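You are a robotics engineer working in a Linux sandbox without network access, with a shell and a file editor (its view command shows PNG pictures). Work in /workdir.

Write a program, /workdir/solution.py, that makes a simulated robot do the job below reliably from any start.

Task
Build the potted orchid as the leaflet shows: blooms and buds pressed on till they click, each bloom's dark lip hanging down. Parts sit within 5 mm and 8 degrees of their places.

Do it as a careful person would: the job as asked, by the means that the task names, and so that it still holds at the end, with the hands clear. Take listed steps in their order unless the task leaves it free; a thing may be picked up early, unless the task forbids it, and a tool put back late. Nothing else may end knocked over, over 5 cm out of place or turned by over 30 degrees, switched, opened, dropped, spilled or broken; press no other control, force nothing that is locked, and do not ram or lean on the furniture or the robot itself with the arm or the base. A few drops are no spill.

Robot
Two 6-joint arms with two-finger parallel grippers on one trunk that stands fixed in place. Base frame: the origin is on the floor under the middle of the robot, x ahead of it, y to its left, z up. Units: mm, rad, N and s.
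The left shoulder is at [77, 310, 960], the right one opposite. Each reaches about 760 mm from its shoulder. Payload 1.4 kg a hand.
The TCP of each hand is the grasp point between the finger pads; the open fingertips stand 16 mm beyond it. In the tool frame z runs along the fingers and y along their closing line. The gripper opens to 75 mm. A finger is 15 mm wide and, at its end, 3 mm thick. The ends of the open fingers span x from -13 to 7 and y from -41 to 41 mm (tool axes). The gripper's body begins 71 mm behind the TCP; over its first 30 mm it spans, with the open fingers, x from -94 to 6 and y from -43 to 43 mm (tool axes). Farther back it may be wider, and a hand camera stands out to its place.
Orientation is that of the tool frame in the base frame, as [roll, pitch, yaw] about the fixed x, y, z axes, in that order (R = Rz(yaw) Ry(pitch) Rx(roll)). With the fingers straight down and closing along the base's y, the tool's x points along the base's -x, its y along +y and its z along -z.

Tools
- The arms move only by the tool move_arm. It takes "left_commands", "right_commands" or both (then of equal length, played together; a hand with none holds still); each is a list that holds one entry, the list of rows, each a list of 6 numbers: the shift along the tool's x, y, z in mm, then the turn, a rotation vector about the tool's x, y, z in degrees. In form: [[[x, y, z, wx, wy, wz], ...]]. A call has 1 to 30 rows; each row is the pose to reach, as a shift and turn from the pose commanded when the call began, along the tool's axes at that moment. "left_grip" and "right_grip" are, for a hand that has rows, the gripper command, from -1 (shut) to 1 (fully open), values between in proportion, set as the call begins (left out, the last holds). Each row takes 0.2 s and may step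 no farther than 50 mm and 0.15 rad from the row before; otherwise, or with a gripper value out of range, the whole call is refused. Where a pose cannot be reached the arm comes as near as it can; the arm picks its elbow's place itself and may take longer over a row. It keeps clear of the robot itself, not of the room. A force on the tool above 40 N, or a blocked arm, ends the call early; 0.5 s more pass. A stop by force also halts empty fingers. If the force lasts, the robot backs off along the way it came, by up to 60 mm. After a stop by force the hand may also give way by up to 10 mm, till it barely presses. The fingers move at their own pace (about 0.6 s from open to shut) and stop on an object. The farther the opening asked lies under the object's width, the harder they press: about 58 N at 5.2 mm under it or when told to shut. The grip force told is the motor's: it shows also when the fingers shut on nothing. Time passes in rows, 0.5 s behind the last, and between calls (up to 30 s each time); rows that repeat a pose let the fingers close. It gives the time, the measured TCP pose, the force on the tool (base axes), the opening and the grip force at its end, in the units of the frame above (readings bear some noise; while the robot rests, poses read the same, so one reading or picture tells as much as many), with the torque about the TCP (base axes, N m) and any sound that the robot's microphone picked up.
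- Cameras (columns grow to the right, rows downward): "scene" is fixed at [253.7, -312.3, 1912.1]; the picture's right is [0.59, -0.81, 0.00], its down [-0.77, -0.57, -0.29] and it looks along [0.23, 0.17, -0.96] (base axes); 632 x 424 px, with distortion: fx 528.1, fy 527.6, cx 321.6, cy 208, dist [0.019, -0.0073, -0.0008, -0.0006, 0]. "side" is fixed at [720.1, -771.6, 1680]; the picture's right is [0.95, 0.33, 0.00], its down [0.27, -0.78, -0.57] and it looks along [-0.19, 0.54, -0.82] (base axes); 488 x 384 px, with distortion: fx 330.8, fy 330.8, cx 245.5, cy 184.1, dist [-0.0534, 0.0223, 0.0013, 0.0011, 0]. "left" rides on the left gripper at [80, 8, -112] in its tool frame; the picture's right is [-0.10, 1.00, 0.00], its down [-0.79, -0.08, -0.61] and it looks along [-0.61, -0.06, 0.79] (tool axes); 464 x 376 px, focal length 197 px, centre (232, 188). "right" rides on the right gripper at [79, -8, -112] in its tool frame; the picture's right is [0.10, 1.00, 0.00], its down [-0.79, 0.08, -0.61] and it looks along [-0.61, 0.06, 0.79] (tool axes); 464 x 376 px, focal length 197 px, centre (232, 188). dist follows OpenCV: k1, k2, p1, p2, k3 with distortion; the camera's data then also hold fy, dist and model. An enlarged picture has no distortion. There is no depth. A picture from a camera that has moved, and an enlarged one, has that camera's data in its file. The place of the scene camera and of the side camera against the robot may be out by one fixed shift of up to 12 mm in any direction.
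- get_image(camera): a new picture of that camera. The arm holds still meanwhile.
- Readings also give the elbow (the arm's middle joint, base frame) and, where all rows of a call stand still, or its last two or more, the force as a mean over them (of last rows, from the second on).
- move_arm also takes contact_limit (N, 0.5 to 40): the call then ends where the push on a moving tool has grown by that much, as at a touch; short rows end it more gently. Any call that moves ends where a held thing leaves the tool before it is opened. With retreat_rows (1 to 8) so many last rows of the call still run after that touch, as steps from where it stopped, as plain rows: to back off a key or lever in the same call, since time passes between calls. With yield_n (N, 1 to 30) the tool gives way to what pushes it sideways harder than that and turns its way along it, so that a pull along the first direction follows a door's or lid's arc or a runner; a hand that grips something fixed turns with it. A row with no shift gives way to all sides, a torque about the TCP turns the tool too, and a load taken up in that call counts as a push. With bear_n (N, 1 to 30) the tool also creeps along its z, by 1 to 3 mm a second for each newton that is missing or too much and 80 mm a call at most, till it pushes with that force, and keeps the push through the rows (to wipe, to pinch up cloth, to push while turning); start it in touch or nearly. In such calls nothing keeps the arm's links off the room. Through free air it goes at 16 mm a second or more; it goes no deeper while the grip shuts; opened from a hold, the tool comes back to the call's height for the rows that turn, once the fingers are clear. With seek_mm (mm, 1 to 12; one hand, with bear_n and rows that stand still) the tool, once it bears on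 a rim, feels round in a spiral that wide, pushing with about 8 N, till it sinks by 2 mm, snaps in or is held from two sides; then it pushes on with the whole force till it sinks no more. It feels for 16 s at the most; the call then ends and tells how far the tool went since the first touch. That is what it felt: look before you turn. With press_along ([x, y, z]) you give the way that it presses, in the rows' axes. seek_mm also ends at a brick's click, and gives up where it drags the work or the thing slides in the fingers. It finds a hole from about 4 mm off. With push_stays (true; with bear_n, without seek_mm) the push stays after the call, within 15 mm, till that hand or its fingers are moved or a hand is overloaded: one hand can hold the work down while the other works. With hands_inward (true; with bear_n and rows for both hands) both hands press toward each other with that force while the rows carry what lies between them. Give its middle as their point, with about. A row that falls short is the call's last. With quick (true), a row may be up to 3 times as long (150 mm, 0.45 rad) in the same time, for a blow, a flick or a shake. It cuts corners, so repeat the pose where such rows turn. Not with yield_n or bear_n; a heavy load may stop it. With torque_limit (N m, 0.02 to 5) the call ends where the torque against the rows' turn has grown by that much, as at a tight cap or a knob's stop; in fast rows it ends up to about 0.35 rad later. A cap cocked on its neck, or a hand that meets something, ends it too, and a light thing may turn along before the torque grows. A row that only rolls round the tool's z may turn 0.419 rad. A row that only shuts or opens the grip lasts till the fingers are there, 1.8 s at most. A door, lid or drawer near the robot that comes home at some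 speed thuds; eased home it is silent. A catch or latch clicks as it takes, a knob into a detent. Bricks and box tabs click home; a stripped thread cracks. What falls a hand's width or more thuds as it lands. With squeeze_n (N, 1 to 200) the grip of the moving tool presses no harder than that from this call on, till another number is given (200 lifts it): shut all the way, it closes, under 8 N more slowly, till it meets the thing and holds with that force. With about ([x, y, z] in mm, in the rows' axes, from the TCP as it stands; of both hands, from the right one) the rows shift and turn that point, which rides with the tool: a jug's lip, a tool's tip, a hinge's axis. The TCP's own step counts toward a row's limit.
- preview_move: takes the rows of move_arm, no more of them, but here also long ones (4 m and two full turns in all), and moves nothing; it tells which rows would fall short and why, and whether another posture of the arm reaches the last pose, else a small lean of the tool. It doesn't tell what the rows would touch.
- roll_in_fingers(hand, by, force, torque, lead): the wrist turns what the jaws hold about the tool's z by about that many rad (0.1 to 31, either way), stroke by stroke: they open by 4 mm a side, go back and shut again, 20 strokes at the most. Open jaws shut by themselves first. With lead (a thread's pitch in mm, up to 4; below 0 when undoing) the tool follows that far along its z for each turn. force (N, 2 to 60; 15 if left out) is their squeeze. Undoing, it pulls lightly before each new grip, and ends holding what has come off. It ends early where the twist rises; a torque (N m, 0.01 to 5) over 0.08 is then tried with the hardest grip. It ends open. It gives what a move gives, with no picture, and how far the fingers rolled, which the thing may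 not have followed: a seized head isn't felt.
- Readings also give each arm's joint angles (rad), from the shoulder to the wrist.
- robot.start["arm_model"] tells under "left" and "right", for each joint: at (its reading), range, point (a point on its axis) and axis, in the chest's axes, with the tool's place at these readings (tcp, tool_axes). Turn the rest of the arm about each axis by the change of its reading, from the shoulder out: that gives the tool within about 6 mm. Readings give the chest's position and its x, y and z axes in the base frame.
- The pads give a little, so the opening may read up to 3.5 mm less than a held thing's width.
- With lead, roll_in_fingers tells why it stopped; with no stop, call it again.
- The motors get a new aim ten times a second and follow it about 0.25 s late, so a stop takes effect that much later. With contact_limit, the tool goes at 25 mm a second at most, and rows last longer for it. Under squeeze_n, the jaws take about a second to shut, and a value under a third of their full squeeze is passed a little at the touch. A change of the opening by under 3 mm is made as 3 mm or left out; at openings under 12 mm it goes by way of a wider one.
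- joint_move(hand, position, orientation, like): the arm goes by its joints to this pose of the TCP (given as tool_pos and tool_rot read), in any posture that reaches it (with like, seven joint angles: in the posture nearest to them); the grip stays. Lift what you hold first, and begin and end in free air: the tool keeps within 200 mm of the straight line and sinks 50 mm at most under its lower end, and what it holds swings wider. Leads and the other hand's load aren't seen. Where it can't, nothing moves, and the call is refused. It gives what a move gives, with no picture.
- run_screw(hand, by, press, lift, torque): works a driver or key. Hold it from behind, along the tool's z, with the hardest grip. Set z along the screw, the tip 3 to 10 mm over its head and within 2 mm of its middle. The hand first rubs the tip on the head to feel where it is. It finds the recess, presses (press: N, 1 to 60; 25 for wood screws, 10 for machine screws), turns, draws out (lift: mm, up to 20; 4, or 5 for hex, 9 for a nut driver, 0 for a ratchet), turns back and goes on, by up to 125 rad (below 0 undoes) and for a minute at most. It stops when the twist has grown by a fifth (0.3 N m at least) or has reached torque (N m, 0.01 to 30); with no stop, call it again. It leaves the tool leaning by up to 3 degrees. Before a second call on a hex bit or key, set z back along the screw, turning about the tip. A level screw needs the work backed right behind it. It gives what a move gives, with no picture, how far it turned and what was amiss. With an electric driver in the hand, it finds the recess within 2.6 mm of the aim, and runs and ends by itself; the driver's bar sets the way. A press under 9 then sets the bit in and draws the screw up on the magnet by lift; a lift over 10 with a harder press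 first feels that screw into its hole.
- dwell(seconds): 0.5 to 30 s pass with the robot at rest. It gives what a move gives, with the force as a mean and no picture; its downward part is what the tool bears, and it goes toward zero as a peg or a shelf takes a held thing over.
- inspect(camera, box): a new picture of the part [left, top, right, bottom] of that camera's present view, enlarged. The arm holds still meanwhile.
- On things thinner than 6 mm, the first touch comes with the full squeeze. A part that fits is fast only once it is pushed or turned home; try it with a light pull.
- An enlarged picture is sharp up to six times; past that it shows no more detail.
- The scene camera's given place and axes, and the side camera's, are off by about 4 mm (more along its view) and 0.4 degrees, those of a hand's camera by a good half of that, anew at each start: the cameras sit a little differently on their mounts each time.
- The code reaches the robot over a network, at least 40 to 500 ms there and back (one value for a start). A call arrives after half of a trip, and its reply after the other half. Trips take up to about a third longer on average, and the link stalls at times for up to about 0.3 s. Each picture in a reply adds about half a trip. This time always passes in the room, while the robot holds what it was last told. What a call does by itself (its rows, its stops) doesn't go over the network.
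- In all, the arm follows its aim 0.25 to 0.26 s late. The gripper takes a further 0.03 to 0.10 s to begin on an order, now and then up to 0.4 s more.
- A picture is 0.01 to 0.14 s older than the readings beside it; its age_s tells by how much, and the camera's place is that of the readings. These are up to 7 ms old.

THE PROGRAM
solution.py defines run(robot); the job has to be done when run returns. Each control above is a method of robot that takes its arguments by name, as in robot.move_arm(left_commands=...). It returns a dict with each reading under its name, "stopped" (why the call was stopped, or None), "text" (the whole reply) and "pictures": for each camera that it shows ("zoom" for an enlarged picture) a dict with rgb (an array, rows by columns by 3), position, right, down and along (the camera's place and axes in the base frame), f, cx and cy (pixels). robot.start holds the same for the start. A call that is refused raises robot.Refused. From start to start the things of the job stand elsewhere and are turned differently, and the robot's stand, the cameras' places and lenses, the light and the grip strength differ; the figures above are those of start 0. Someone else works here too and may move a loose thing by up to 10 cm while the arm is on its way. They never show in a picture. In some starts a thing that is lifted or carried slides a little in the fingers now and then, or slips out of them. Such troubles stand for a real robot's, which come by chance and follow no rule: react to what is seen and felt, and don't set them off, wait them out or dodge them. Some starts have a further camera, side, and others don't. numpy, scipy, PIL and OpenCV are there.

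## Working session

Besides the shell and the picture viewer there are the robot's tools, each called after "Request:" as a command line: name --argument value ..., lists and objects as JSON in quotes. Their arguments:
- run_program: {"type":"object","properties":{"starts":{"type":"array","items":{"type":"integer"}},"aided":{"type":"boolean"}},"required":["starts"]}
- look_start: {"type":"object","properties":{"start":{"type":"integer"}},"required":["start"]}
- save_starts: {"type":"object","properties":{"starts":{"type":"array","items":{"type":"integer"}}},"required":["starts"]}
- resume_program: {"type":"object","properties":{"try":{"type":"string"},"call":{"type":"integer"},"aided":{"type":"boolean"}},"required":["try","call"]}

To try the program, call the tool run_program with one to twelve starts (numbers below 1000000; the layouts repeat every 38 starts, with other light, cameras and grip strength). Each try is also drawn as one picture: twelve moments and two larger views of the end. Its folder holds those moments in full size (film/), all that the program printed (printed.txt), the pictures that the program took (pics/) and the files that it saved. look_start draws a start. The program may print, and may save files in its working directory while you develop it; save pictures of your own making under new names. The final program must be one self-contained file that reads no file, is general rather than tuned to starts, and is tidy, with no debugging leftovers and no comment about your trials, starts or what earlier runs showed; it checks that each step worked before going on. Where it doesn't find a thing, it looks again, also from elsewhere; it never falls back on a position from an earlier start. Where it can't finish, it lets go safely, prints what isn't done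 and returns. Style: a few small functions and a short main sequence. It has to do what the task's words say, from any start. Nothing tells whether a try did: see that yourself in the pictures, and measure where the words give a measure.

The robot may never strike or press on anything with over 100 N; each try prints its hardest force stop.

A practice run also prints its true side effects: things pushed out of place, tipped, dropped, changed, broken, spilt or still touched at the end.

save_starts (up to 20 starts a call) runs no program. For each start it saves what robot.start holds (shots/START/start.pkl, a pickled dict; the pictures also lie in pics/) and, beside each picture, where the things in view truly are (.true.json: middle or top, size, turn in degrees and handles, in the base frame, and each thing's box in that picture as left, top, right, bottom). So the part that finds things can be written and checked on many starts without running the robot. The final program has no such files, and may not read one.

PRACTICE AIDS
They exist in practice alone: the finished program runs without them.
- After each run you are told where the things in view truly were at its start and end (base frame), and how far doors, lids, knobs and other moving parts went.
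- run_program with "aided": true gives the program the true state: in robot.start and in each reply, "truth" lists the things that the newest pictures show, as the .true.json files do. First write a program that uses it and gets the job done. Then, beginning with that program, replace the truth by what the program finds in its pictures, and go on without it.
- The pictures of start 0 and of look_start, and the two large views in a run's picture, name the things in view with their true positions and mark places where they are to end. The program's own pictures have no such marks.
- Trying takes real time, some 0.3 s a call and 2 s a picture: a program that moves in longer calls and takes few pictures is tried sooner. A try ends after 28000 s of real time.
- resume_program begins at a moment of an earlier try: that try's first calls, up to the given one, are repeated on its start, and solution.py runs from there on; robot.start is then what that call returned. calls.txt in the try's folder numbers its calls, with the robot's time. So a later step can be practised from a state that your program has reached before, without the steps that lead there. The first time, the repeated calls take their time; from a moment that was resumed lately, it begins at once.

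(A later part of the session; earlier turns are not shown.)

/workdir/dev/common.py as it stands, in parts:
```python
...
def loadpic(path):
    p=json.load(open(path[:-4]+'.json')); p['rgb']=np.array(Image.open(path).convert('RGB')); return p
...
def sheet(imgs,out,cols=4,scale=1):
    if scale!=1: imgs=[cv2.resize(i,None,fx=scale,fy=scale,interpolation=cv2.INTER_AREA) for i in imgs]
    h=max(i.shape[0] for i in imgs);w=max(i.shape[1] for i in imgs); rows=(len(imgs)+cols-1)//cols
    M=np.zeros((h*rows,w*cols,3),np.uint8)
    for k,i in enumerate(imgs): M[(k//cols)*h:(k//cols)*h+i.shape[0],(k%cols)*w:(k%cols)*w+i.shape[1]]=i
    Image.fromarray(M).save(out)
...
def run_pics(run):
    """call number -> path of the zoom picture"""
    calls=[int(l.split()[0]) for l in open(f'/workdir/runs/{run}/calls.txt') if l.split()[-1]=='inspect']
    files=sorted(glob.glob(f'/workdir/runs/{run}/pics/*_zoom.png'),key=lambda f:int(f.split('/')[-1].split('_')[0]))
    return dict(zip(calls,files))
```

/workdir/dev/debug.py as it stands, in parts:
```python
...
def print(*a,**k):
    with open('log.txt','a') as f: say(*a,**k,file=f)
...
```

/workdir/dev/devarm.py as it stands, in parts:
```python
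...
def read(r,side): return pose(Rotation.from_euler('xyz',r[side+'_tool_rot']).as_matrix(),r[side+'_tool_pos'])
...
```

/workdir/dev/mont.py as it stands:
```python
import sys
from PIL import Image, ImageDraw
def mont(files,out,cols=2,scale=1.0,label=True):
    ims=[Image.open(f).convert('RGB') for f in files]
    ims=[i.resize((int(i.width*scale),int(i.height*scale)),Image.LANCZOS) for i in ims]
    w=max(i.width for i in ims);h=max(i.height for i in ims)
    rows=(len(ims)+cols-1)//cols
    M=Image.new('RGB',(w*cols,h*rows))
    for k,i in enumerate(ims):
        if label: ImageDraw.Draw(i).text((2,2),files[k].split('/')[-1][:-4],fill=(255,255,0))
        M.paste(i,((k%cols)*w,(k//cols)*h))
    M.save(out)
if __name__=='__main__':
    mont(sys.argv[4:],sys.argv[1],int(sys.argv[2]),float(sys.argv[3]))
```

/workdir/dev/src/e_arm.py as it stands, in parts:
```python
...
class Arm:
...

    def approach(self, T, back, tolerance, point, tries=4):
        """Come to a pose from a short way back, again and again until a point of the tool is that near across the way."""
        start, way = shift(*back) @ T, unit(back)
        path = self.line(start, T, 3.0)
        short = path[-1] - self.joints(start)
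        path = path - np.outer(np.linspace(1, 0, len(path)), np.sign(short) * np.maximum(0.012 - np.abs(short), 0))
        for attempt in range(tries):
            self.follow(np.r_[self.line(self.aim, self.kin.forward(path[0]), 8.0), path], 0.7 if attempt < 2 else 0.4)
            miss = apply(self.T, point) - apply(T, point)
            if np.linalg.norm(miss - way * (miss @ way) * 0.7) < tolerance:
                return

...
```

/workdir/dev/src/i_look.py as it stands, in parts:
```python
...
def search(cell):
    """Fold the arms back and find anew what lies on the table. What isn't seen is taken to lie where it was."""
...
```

View /tmp/m.png

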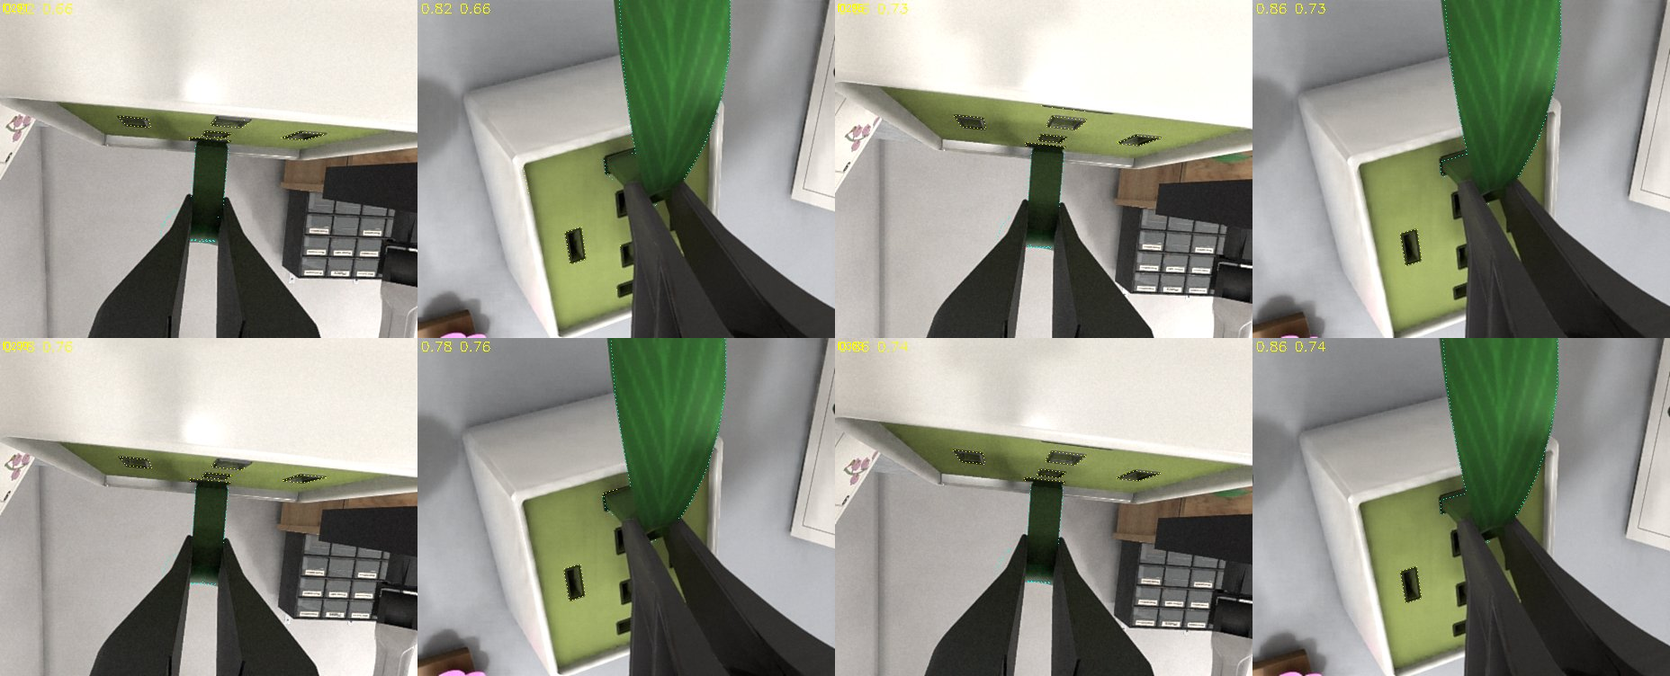

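```bash
cd /workdir && awk '/\[257\|/{f=1} f' runs/038_start5/log.txt | head -60 | grep  "locate\|offset" | cut -c1-170
```

```text
  [259|539] locate True long leaf 0.87 [-1.8 -0.3 -1.3 -0.5  4.6  0.1]
  [263|552] locate True pot 0.89 [ 0.1 -0.6 -1.7  0.4 -0.1  0.2] long leaf 0.80 [ 1.8  0.2  0.1  0.8 -3.4 -3.4]
  [263|552]    offset 2.5 41.3 4.7deg [ 2.   1.4 41.3  1.2 -2.8 -3.6]
  [267|557] locate True pot 0.63 [-0.4  0.5 -0.4  0.1  0.1 -0. ] long leaf 0.45 [-3.  -0.7  0.  -1.8  3.4 -2.1]
  [267|557]    offset 3.6 27.0 4.2deg [-3.6 -0.2 27.  -1.7  3.4 -2. ]
  [270|560] locate True pot 0.71 [-1.1  0.2 -0.1  0.   0.1 -0.2] long leaf 0.68 [ 0.7  0.  -4.1  0.5 -3.4  0.4]
  [270|560]    offset 0.9 22.9 3.1deg [ 0.4 -0.8 22.9  0.3 -3.   0.7]
  [273|565] locate True pot 0.76 [ 1.2 -0.6  1.5  0.2 -0.1 -0.3] long leaf 0.40 [-1.8 -0.3  1.8 -0.4  2.7 -0.6]
  [273|565]    offset 2.6 19.8 2.5deg [ 0.3  2.5 19.8  0.5  2.4 -0.4]
  [277|572] locate True pot 0.61 [-0.9  0.3 -0.4 -0.1 -0.1  0.2] long leaf 0.74 [ 2.1  0.6 -1.6  0.5 -2.5  1.4]
  [277|572]    offset 2.3 18.3 3.7deg [ 1.8  1.4 18.3  1.  -3.4  1.3]
  [281|578] locate True pot 0.82 [ 0.5  0.4 -0.1 -0.   0.  -0.2] long leaf 0.72 [-0.9 -0.2  2.6  0.1  1.4 -0.4]
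  [281|578]    offset 3.3 20.6 0.6deg [ 2.   2.7 20.6  0.4  0.4  0.3]
  [284|581] locate True pot 0.85 [ 0.1 -0.7 -1.  -0.   0.1  0.3] long leaf 0.79 [ 2.2  0.4  1.3 -0.3  0.7  0.7]
  [284|581]    offset 3.8 29.2 0.7deg [ 3.7  0.9 29.2 -0.1  0.6  0.4]
  [288|586] locate True pot 0.77 [ 0.   0.   0.  -0.1  0.   0. ] long leaf 0.79 [ 0.6  0.1 -0.1  0.5 -1.3  0.3]
  [288|586]    offset 0.6 26.7 1.5deg [ 0.5  0.2 26.7  0.6 -1.3  0.4]
  [291|591] locate True pot 0.82 [-0.1  0.3  0.3 -0.1  0.  -0.7] long leaf 0.66 [-1.7 -0.  -3.3  0.8 -1.1 -0.9]
  [291|591]    offset 1.6 18.5 2.7deg [-0.2  1.6 18.5  1.6 -2.1 -0.1]
  [295|597] locate True pot 0.86 [ 0.1  0.3  0.6  0.1 -0.1  0.6] long leaf 0.73 [-0.8 -0.1  1.4 -0.1  0.7  0.3]
  [295|597]    offset 1.5 19.7 0.5deg [ 0.   1.5 19.7  0.2  0.4 -0.3]
  [299|603] locate True pot 0.78 [-0.1 -0.2 -0.1 -0.   0.1  0.3] long leaf 0.76 [ 1.2  0.1  0.3 -0.1 -0.5  0.5]
  [299|603]    offset 1.4 20.1 2.1deg [ 0.8  1.2 20.1  0.6 -2.   0.4]
  [303|609] locate True pot 0.86 [ 0.1  0.6  0.2  0.1 -0.1 -0. ] long leaf 0.74 [-1.4 -0.2  0.4 -0.2  1.4 -0.7]
  [303|609]    offset 1.3 20.4 1.4deg [-0.   1.3 20.4 -0.3  1.2 -0.6]
  [307|616] locate True pot 0.76 [-0.  -0.3 -0.2 -0.  -0.1  0.1] long leaf 0.73 [ 0.3 -0.2  0.5 -0.5  0.2  0.2]
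  [307|616]    offset 0.4 20.8 0.9deg [ 0.2 -0.3 20.8  0.5 -0.8  0. ]
  [310|618] locate True pot 0.83 [ 0.  -0.7 -1.  -0.   0.1 -0.6] long leaf 0.76 [ 1.3  0.   1.  -1.   1.6 -0. ]
  [310|618]    offset 1.7 28.4 1.9deg [ 1.2  1.2 28.4 -0.9  1.6  0.6]
  [313|621] locate True pot 0.82 [-0.2  0.8  0.5 -0.1  0.2 -0.2] long leaf 0.60 [-0.2  0.3 -2.9  1.4 -2.5 -0.3]
  [313|621]    offset 1.9 25.8 3.0deg [-1.9  0.  25.8  1.3 -2.7 -0.2]
  [316|626] locate True pot 0.74 [ 0.2 -0.4  0.8 -0.1 -0.   0.6] long leaf 0.70 [-0.6 -0.2  1.9 -0.6  1.2  0.4]
  [316|626]    offset 2.6 21.2 0.6deg [-1.1  2.4 21.2  0.3  0.5 -0.2]
  [320|633] locate True pot 0.73 [-0.2 -0.2 -0.4 -0.  -0.1 -0.3] long leaf 0.82 [ 1.8  0.4 -0.2  0.4 -1.1  1. ]
  [320|633]    offset 2.4 20.9 2.0deg [ 0.3 -2.4 20.9  0.1 -1.4  1.4]
  [324|639] locate True pot 0.80 [ 0.1  0.8  0.2  0.  -0.  -0.3] long leaf 0.77 [-0.1 -0.  -0.3  0.2 -0.1 -0.2]
  [324|639]    offset 1.7 20.4 1.0deg [ 0.5 -1.7 20.4 -0.4 -0.6  0.7]
```

```bash
cd /workdir && cat > dev/stats.py <<'EOF'
"""insertion statistics: python dev/stats.py kind-regex runs..."""
import sys,re
for run in sys.argv[2:]:
    take=None; cur=None
    for line in open(run+'/log.txt'):
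        m=re.match(r'\s*\[(\d+)\|\d+\] (.*)',line)
        if not m: continue
        n,t=int(m[1]),m[2]
        if t.startswith('take'): take=t
        elif t.startswith('put_in'): cur=[n,t,0,0]
        elif cur and t.startswith('approach'): cur[2]+=1
        elif cur and t.startswith('wiggle'): cur[3]+=1
        elif cur and (t.startswith(('release','pinch','TROUBLE'))):
            if re.search(sys.argv[1],cur[1]): print(run[-11:],cur[1][7:],'calls',n-cur[0],'A',cur[2],'W',cur[3],re.sub(r'\s+',' ',take.split('thing')[1]),t[:40] if 'TROUBLE' in t else '')
            cur=None
EOF
python dev/stats.py 'leaf' runs/03[2-8]*; python dev/stats.py 'spike' runs/03[2-8]*; python dev/stats.py 'bud' runs/03[2-8]*
```

```text
/032_start3 right #0 long leaf calls 25 A 2 W 4  [-9.8 1.1 36.4] z [ 0.95 -0. -0.31] y [0. 1. 0.] tilt 54 
/032_start3 right #1 long leaf calls 22 A 1 W 3  [-2.7 1.7 40.4] z [-0.1 0.01 -0.99] y [ 0. -1. -0.01] tilt 24 
/032_start3 right #2 short leaf calls 0 A 0 W 0  [-10.6 0.6 37.5] z [ 0.98 0. -0.21] y [-0. 1. -0.] tilt 51 TROUBLE the short leaf lies badly in the
/032_start3 left #2 short leaf calls 0 A 0 W 0  [-9.7 -1. 34.3] z [ 0.98 -0. -0.2 ] y [0. 1. 0.] tilt 50 TROUBLE the short leaf lies badly in the
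/032_start3 right #2 short leaf calls 58 A 3 W 11  [-6.4 1.3 39.4] z [ 0.87 0.01 -0.49] y [-0.01 1. 0.01] tilt 33 
/032_start3 right #3 short leaf calls 40 A 1 W 8  [-3.1 -0.7 34.4] z [-0.11 -0.01 -0.99] y [ 0. -1. 0.01] tilt 33 
/032_start6 right #0 long leaf calls 19 A 1 W 3  [-9.6 0.2 38.1] z [ 0.91 0.01 -0.4 ] y [-0. 1. 0.] tilt 47 
/032_start6 right #1 long leaf calls 20 A 1 W 3  [-3.2 -1.4 38.3] z [-0.1 0. -0.99] y [-0.01 -1. -0. ] tilt 24 
/032_start6 right #2 short leaf calls 0 A 0 W 0  [-10.6 0.1 36.5] z [ 0.98 0. -0.2 ] y [-0. 1. -0.] tilt 48 TROUBLE the short leaf lies badly in the
/032_start6 right #2 short leaf calls 19 A 1 W 3  [-9.2 0.1 37.4] z [ 0.86 0. -0.5 ] y [-0. 1. 0.] tilt 32 
/032_start7 right #0 long leaf calls 19 A 1 W 3  [-9.2 -2.4 38.1] z [ 0.95 -0.01 -0.31] y [ 0.01 1. -0. ] tilt 54 
/032_start7 right #1 long leaf calls 30 A 1 W 5  [-0.8 3.4 35.1] z [-0.11 0.01 -0.99] y [ 0.01 -1. -0.01] tilt 25 
/032_start7 right #2 short leaf calls 34 A 3 W 5  [-9.5 -0.3 37.9] z [ 0.98 -0.01 -0.2 ] y [0.01 1. 0. ] tilt 52 
/032_start7 right #3 short leaf calls 10 A 1 W 0  [-4.4 -0.1 45.1] z [ 0. 0.01 -1. ] y [-0. -1. -0.01] tilt 27 TROUBLE a place is beyond the right arm'
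/032_start7 right #3 short leaf calls 28 A 1 W 5  [-6.3 0.4 34.1] z [-0.11 0.01 -0.99] y [-0. -1. -0.01] tilt 33 
/032_start3 left #4 tall spike calls 23 A 1 W 3  [-43.5 116.8 13. ] z [ 0.65 -0.17 -0.74] y [0.26 0.97 0.01] tilt 42 
/032_start7 left #4 tall spike calls 23 A 1 W 3  [-43.5 117.7 12.1] z [ 0.72 -0.19 -0.67] y [0.25 0.97 0. ] tilt 48 
/033_start7 right #12 short spike calls 26 A 1 W 4  [10.7 95.7 9.8] z [-0.14 -0.39 -0.91] y [-0.94 0.33 -0. ] tilt 26 
/033_start7 left #11 bud calls 32 A 2 W 3  [ 7.3 -0.7 15. ] z [-0.98 0. -0.21] y [ 0. 1. -0.] tilt 1 Traceback (most recent call last):
  File "/workdir/dev/stats.py", line 5, in <module>
    for line in open(run+'/log.txt'):
                ~~~~^^^^^^^^^^^^^^^^
FileNotFoundError: [Errno 2] No such file or directory: 'runs/034_start11/log.txt'
Traceback (most recent call last):
  File "/workdir/dev/stats.py", line 5, in <module>
    for line in open(run+'/log.txt'):
                ~~~~^^^^^^^^^^^^^^^^
FileNotFoundError: [Errno 2] No such file or directory: 'runs/034_start11/log.txt'
Traceback (most recent call last):
  File "/workdir/dev/stats.py", line 5, in <module>
    for line in open(run+'/log.txt'):
                ~~~~^^^^^^^^^^^^^^^^
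FileNotFoundError: [Errno 2] No such file or directory: 'runs/034_start11/log.txt'
```

```bash
cd /workdir && R=$(ls runs/03[5-8]*/log.txt | xargs -n1 dirname); python dev/stats.py 'leaf' $R; python dev/stats.py 'spike' $R; python dev/stats.py 'bud' $R;  python dev/stats.py 'bloom' $R | awk '{print $6}' | sort -n | tr '\n' ' '
```

```text
/037_start9 right #0 long leaf calls 2 A 0 W 0  [-10.2 -0.2 36.8] z [ 0.95 0.01 -0.31] y [-0.01 1. 0. ] tilt 37 TROUBLE the right arm has no free way
/037_start9 left #1 long leaf calls 24 A 2 W 3  [-9.8 -0.3 38.2] z [ 0.95 -0. -0.31] y [0. 1. 0.] tilt 49 
/037_start9 right #2 short leaf calls 36 A 3 W 6  [-9.9 -0.3 36.2] z [ 0.95 0. -0.3 ] y [-0. 1. -0.] tilt 66 
038_start11 right #0 long leaf calls 12 A 1 W 0  [-2.5 0. 38.4] z [ 0.41 -0. -0.91] y [ 0. -1. 0.] tilt 7 TROUBLE the right arm fell short: out of
038_start11 right #0 long leaf calls 27 A 1 W 5  [-11.8 -0.6 33.6] z [ 0.95 0.01 -0.31] y [-0.01 1. -0. ] tilt 64 
038_start11 right #1 long leaf calls 23 A 2 W 3  [-1.4 -1.3 36.8] z [-0.1 -0. -1. ] y [-0. -1. 0.] tilt 24 
038_start11 left #2 short leaf calls 33 A 1 W 6  [-9.7 -0.7 35.7] z [ 0.91 -0. -0.41] y [ 0. 1. -0.] tilt 39 
/038_start2 right #0 long leaf calls 42 A 3 W 6  [-8.5 -0.1 36.9] z [ 0.87 -0. -0.5 ] y [0. 1. 0.] tilt 85 
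/038_start2 right #1 long leaf calls 19 A 1 W 3  [-2.8 -0.2 36.2] z [-0.1 -0. -0.99] y [ 0. -1. 0.] tilt 24 
/038_start2 right #2 short leaf calls 38 A 2 W 7  [-10. -4.3 39.3] z [ 0.95 -0.01 -0.3 ] y [ 0.01 1. -0.01] tilt 78 
/038_start2 right #3 short leaf calls 28 A 1 W 5  [-2.3 1.1 32.1] z [-0.1 0. -0.99] y [ 0. -1. -0.] tilt 33 
/038_start5 right #0 long leaf calls 88 A 8 W 14  [-9.5 0.1 38. ] z [ 0.95 0. -0.3 ] y [-0. 1. 0.] tilt 54 TROUBLE the right arm fell short: out of
/038_start5 right #0 long leaf calls 112 A 10 W 20  [-8.5 1.5 35.7] z [ 0.86 0.01 -0.5 ] y [-0.01 1. -0. ] tilt 41 TROUBLE the long leaf doesn't go in
/038_start5 right #0 long leaf calls 21 A 2 W 2  [-7.3 -0. 34.5] z [ 0.95 -0. -0.31] y [0. 1. 0.] tilt 54 
/038_start5 right #1 long leaf calls 32 A 2 W 6  [-2.7 -1.1 38.6] z [ 0.11 -0. -0.99] y [-0.01 -1. 0. ] tilt 12 
/038_start5 right #3 short leaf calls 16 A 1 W 2  [-5.2 -0.4 40.3] z [-0. -0. -1.] y [-0. -1. 0.] tilt 27 
/038_start9 right #0 long leaf calls 17 A 1 W 2  [-9.5 0.2 39.4] z [ 0.92 0. -0.4 ] y [-0. 1. 0.] tilt 48 
/038_start9 right #1 long leaf calls 19 A 1 W 3  [-2.5 0.5 39.5] z [-0.1 0. -0.99] y [-0.01 -1. 0. ] tilt 24 
/038_start9 left #2 short leaf calls 21 A 1 W 3  [-10.1 0.3 38. ] z [ 0.95 0. -0.31] y [-0. 1. -0.] tilt 35 
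/038_start9 right #3 short leaf calls 19 A 1 W 3  [-2.6 0.1 39.6] z [ 0.01 -0. -1. ] y [-0.01 -1. 0. ] tilt 27 
/037_start9 left #4 tall spike calls 23 A 1 W 3  [-25.5 136.9 10.9] z [ 0. 0. -1.] y [-0.85 -0.52 -0.01] tilt 1 
038_start11 right #4 tall spike calls 26 A 1 W 4  [-0.8 88.2 3.8] z [-0.21 -0.46 -0.86] y [-0.91 -0.22 0.34] tilt 60 
038_start11 right #12 short spike calls 24 A 1 W 4  [ 50.1 111.1 10.7] z [-0.78 -0.21 -0.59] y [ 0.26 -0.97 0. ] tilt 54 
/038_start2 right #4 tall spike calls 22 A 1 W 3  [-14.8 168.6 6.4] z [-0.37 -0.64 -0.67] y [-0.87 0.5 0. ] tilt 58 
/038_start2 right #12 short spike calls 135 A 24 W 6  [157.7 186.7 12.5] z [ 0.21 0.01 -0.98] y [ 0. -1. -0.01] tilt 13 TROUBLE the short spike doesn't go in
/038_start2 left #12 short spike calls 28 A 1 W 3  [ 9.1 92.3 5.8] z [-0.03 -0.1 -0.99] y [-0.93 0.36 -0.01] tilt 95 
/038_start5 left #4 tall spike calls 21 A 1 W 3  [-25.5 138.4 12.1] z [ 0. 0.01 -1. ] y [-0.85 -0.52 -0.01] tilt 1 
/038_start5 right #12 short spike calls 36 A 1 W 7  [163.6 186.3 12.5] z [-0.46 -0.26 -0.85] y [-0.49 0.87 0. ] tilt 32 
/038_start9 left #4 tall spike calls 21 A 1 W 3  [-39. 113.5 12.7] z [ 0.1 0. -0.99] y [-0. 1. 0.] tilt 4 
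/038_start9 left #12 short spike calls 29 A 1 W 5  [ 13.3 101.5 5.5] z [ 0.26 -0.26 -0.93] y [-0.85 0.4 -0.35] tilt 76 
038_start11 left #11 bud calls 15 A 1 W 2  [11.6 -1.1 16.2] z [-0.98 -0.01 -0.21] y [-0.01 1. 0. ] tilt 2 
038_start11 left #18 bud calls 33 A 4 W 3  [ 9.9 -1.3 26.2] z [-0.39 -0. -0.92] y [-0.01 1. -0. ] tilt 55 
038_start11 left #18 bud calls 14 A 1 W 2  [ 7.1 -0.1 25.2] z [-0.41 -0. -0.91] y [ 0. 1. -0.] tilt 54 
/038_start2 right #11 bud calls 20 A 2 W 1  [ 8.2 2.6 24.2] z [-0.56 -0.15 -0.81] y [-0.26 0.97 0. ] tilt 46 TROUBLE the right arm fell short: out of
/038_start2 left #11 bud calls 153 A 29 W 1  [ 6.9 0.3 19.5] z [-0.74 -0. -0.67] y [-0. 1. -0.01] tilt 32 TROUBLE the bud doesn't go in
/038_start2 left #11 bud calls 20 A 2 W 2  [ 9.4 -0.2 24.2] z [-0.74 0. -0.67] y [0. 1. 0.] tilt 32 
/038_start5 left #11 bud calls 14 A 1 W 1  [ 7.5 1.8 17.1] z [-0.99 0.01 -0.1 ] y [ 0.01 1. -0. ] tilt 4 
/038_start5 left #18 bud calls 21 A 2 W 1  [ 8.3 -0.1 20.3] z [-0.49 0. -0.87] y [-0. 1. 0.] tilt 49 TROUBLE the left arm fell short: out of 
/038_start9 left #11 bud calls 15 A 1 W 1  [10. 3.1 20.4] z [-0.95 -0.24 -0.21] y [ 0.25 -0.97 0. ] tilt 15 
/038_start9 left #18 bud calls 27 A 2 W 3  [10.4 0.8 19.4] z [-0.98 0. -0.22] y [-0. -1. 0.] tilt 5 
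0 12 13 14 15 15 15 15 15 15 16 16 16 16 16 16 17 17 17 17 17 18 19 19 19 19 19 19 20 20 20 20 21 21 21 23 23 23 24 25 28 29 31 34 40 41 50 
```

```bash
cd /workdir && grep -H "isn't where\|missed" runs/0[23]*/log.txt | grep TROUBLE | cut -c1-150; echo; python - <<'EOF'
import glob,re
import numpy as np
for f in sorted(glob.glob('/workdir/runs/03*/log.txt')):
    for line in open(f):
        if 'locate True' in line:
            for m in re.finditer(r'(pot|bloom|bud|\w+ leaf|\w+ spike) (\d\.\d\d) \[([^\]]*)\]',line):
                v=np.array(m[3].split(),float)
                if np.linalg.norm(v[:3])>(7 if m[1]=='pot' else 22): print(f[14:25],line.split(']')[0].strip(),m[1],m[2],v)
EOF
```

```text
runs/026_start2/log.txt:  [94|233] TROUBLE the fingers missed a long leaf
runs/026_start2/log.txt:  [132|284] TROUBLE the fingers missed a long leaf
runs/026_start2/log.txt:  [171|339] TROUBLE the fingers missed a long leaf
runs/026_start2/log.txt:  [211|400] TROUBLE the fingers missed a long leaf
runs/026_start2/log.txt:  [227|433] TROUBLE the fingers missed a long leaf
runs/026_start2/log.txt:  [263|484] TROUBLE the fingers missed a long leaf
runs/026_start3/log.txt:   [72|213] TROUBLE the fingers missed a long leaf
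runs/026_start3/log.txt:   [95|267] TROUBLE the fingers missed a long leaf
runs/026_start3/log.txt:   [118|320] TROUBLE the fingers missed a long leaf
runs/026_start3/log.txt:   [140|374] TROUBLE the fingers missed a long leaf
runs/026_start6/log.txt:   [418|875] TROUBLE the fingers missed a long leaf
runs/026_start6/log.txt:   [446|918] TROUBLE the fingers missed a long leaf
runs/033_start7/log.txt:  [1225|2610] TROUBLE a bloom isn't where it was
runs/037_start9/log.txt:   [302|653] TROUBLE the fingers missed a short leaf
runs/038_start11/log.txt:  [300|802] TROUBLE the fingers missed a short leaf
runs/038_start11/log.txt:  [326|850] TROUBLE a short leaf isn't where it was
runs/038_start11/log.txt:   [523|1307] TROUBLE a short leaf isn't where it was
runs/038_start11/log.txt:  [1407|3556] TROUBLE the fingers missed a bloom
runs/038_start2/log.txt:   [101|235] TROUBLE the fingers missed a long leaf
runs/038_start2/log.txt:   [136|292] TROUBLE the fingers missed a long leaf
runs/038_start2/log.txt:   [171|351] TROUBLE the fingers missed a long leaf
runs/038_start2/log.txt:   [206|413] TROUBLE the fingers missed a long leaf
runs/038_start5/log.txt:  [1287|2552] TROUBLE the fingers missed a bloom
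runs/038_start9/log.txt:  [1081|2230] TROUBLE the fingers missed a bloom
runs/038_start9/log.txt:  [1106|2257] TROUBLE a bloom isn't where it was

032_start6/ [400|867 short leaf 0.89 [-12.7   2.   45.  172.6   4.6  39.9]
032_start7/ [724|1587 bloom 0.56 [  8.8 -30.9  11.8   1.9  -3.7   4.6]
038_start2/ [1373|2591 short spike 0.54 [ -3.   23.8 -18.5   7.    2.4  -5.8]
038_start5/ [158|373 pot 0.80 [-1.2  5.6  4.6  3.2  0.2  0.3]
038_start5/ [162|379 pot 0.67 [0.5 6.5 6.4 4.1 0.3 0.5]
038_start5/ [222|461 pot 0.68 [1.3 5.9 4.8 3.2 0.1 0.2]
038_start5/ [418|803 pot 0.84 [-1.3  6.2  4.7  3.2  0.3  0.5]
038_start5/ [463|890 pot 0.86 [-1.5 -6.8 -3.7 -2.7  0.  -0.4]
038_start9/ [356|731 pot 0.74 [-6.7 -0.4 -2.2 -0.   0.9  0.7]
```

```bash
cd /workdir && awk '/\[150\|/{f=1} f' runs/038_start5/log.txt | head -16 | cut -c1-170;  python dev/mont.py /tmp/m.png 2 0.9 runs/038_start5/f015[0-9].jpg runs/038_start5/f016[0-5].jpg
```

```text
(no output)
```

View /tmp/m.png

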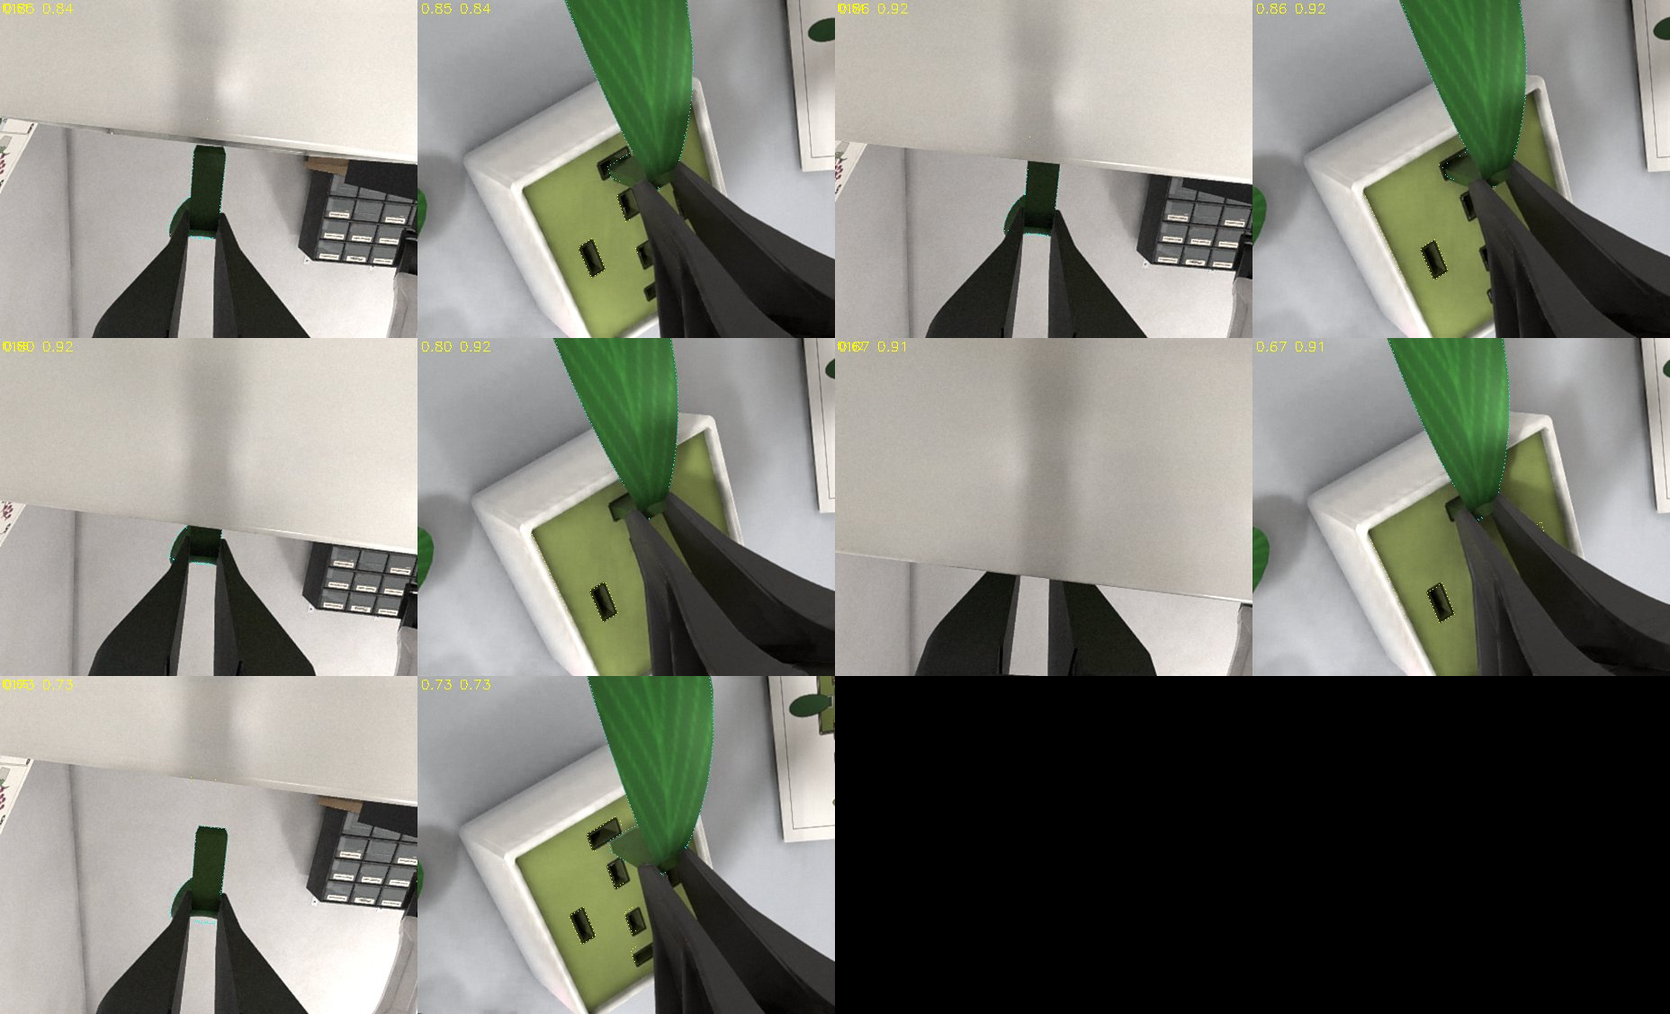

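```bash
cd /workdir && cat > /tmp/t12.py <<'EOF'
exec(open('/workdir/dev/common.py').read())
P=run_pics('038_start5'); cs=[c for c in P if 148<c<167]; print(cs)
ps=[loadpic(P[c]) for c in cs]; ps=[p for p in ps if p['position'][1]>-60]; print([(np.round(p['position'],1),round(p['f'])) for p in ps])
ims=[]
for p in ps:
    k=ps[0]['f']/p['f']; M=np.float32([[k,0,ps[0]['cx']-k*p['cx']],[0,k,ps[0]['cy']-k*p['cy']]]); im=cv2.warpAffine(p['rgb'],M,(464,376))
    for x in range(0,464,50): im[:,x]=(255,0,0)
    for y in range(0,376,50): im[y]=(255,0,0)
    ims.append(im)
sheet(ims,'/tmp/m.png',3)
EOF
python /tmp/t12.py; awk '/\[151\|/{f=1} f' runs/038_start5/log.txt | head -14 | cut -c1-170
```

```text
[150, 151, 153, 154, 157, 158, 161, 162, 164, 165]
[(array([ 364.8,   44.8, 1083.8]), 663), (array([ 364.9,   44.5, 1084.2]), 673), (array([ 364.9,   44. , 1084.4]), 680), (array([ 364.8,   43.6, 1084.5]), 683), (array([ 365. ,   43.4, 1084.5]), 634)]
  [151|362] locate True pot 0.85 [-1.7  0.4 -0.  -0.  -0.  -0.1] long leaf 0.84 [ 0.3 -0.  -3.  -0.2 -0.7  0.5]
  [151|362]    offset 1.2 24.3 1.1deg [ 0.1 -1.2 24.3  0.1 -0.9  0.7]
  [152|367] wiggle right (0,) miss [ 0.5 -0.7  0.4] 0.1deg F [-0.4, -1.2, 2.7]
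  [154|367] locate True pot 0.86 [-0.2 -0.5 -0.6 -0.   0.  -0.5] long leaf 0.92 [ 0.   0.3 -0.8  0.6 -0.6  0.2]
  [154|367]    offset 0.0 18.0 1.3deg [-0.  -0.  18.   0.7 -0.8  0.8]
  [156|373] wiggle right (4.0,) miss [ 0.1  2.5 -4.5] 1.7deg F [-1.4, -0.1, -1.7]
  [158|373] locate True pot 0.80 [-1.2  5.6  4.6  3.2  0.2  0.3] long leaf 0.92 [-0.7  0.5 -0.6  1.  -0.4  0.4]
  [158|373]    offset 2.3 2.2 4.1deg [-2.  -1.2  2.2 -0.1  4.1  0. ]
  [160|379] wiggle right (2.0,) miss [ 1.1 -1.  -3.4] 1.2deg F [1.7, 1.0, -0.9]
  [162|379] locate True pot 0.67 [0.5 6.5 6.4 4.1 0.3 0.5] long leaf 0.91 [-1.4 -1.8  2.9 -0.8  2.  -0.8]
  [162|379]    offset 8.8 -11.5 7.4deg [ -8.1  -3.4 -11.5  -1.5   7.   -1.9]
  [163|382] approach right  miss [ 0.5 -0.1  0.6] 0.4deg F [1.5, -3.0, 3.6]
  [165|382] locate True pot 0.73 [-2.3  1.3 -1.7 -0.1  0.3  2.1] long leaf 0.73 [ 1.   1.3  1.6  0.   0.  -0.1]
  [165|382]    offset 1.9 31.7 2.4deg [-0.2 -1.8 31.7 -0.4 -0.2 -2.4]
```

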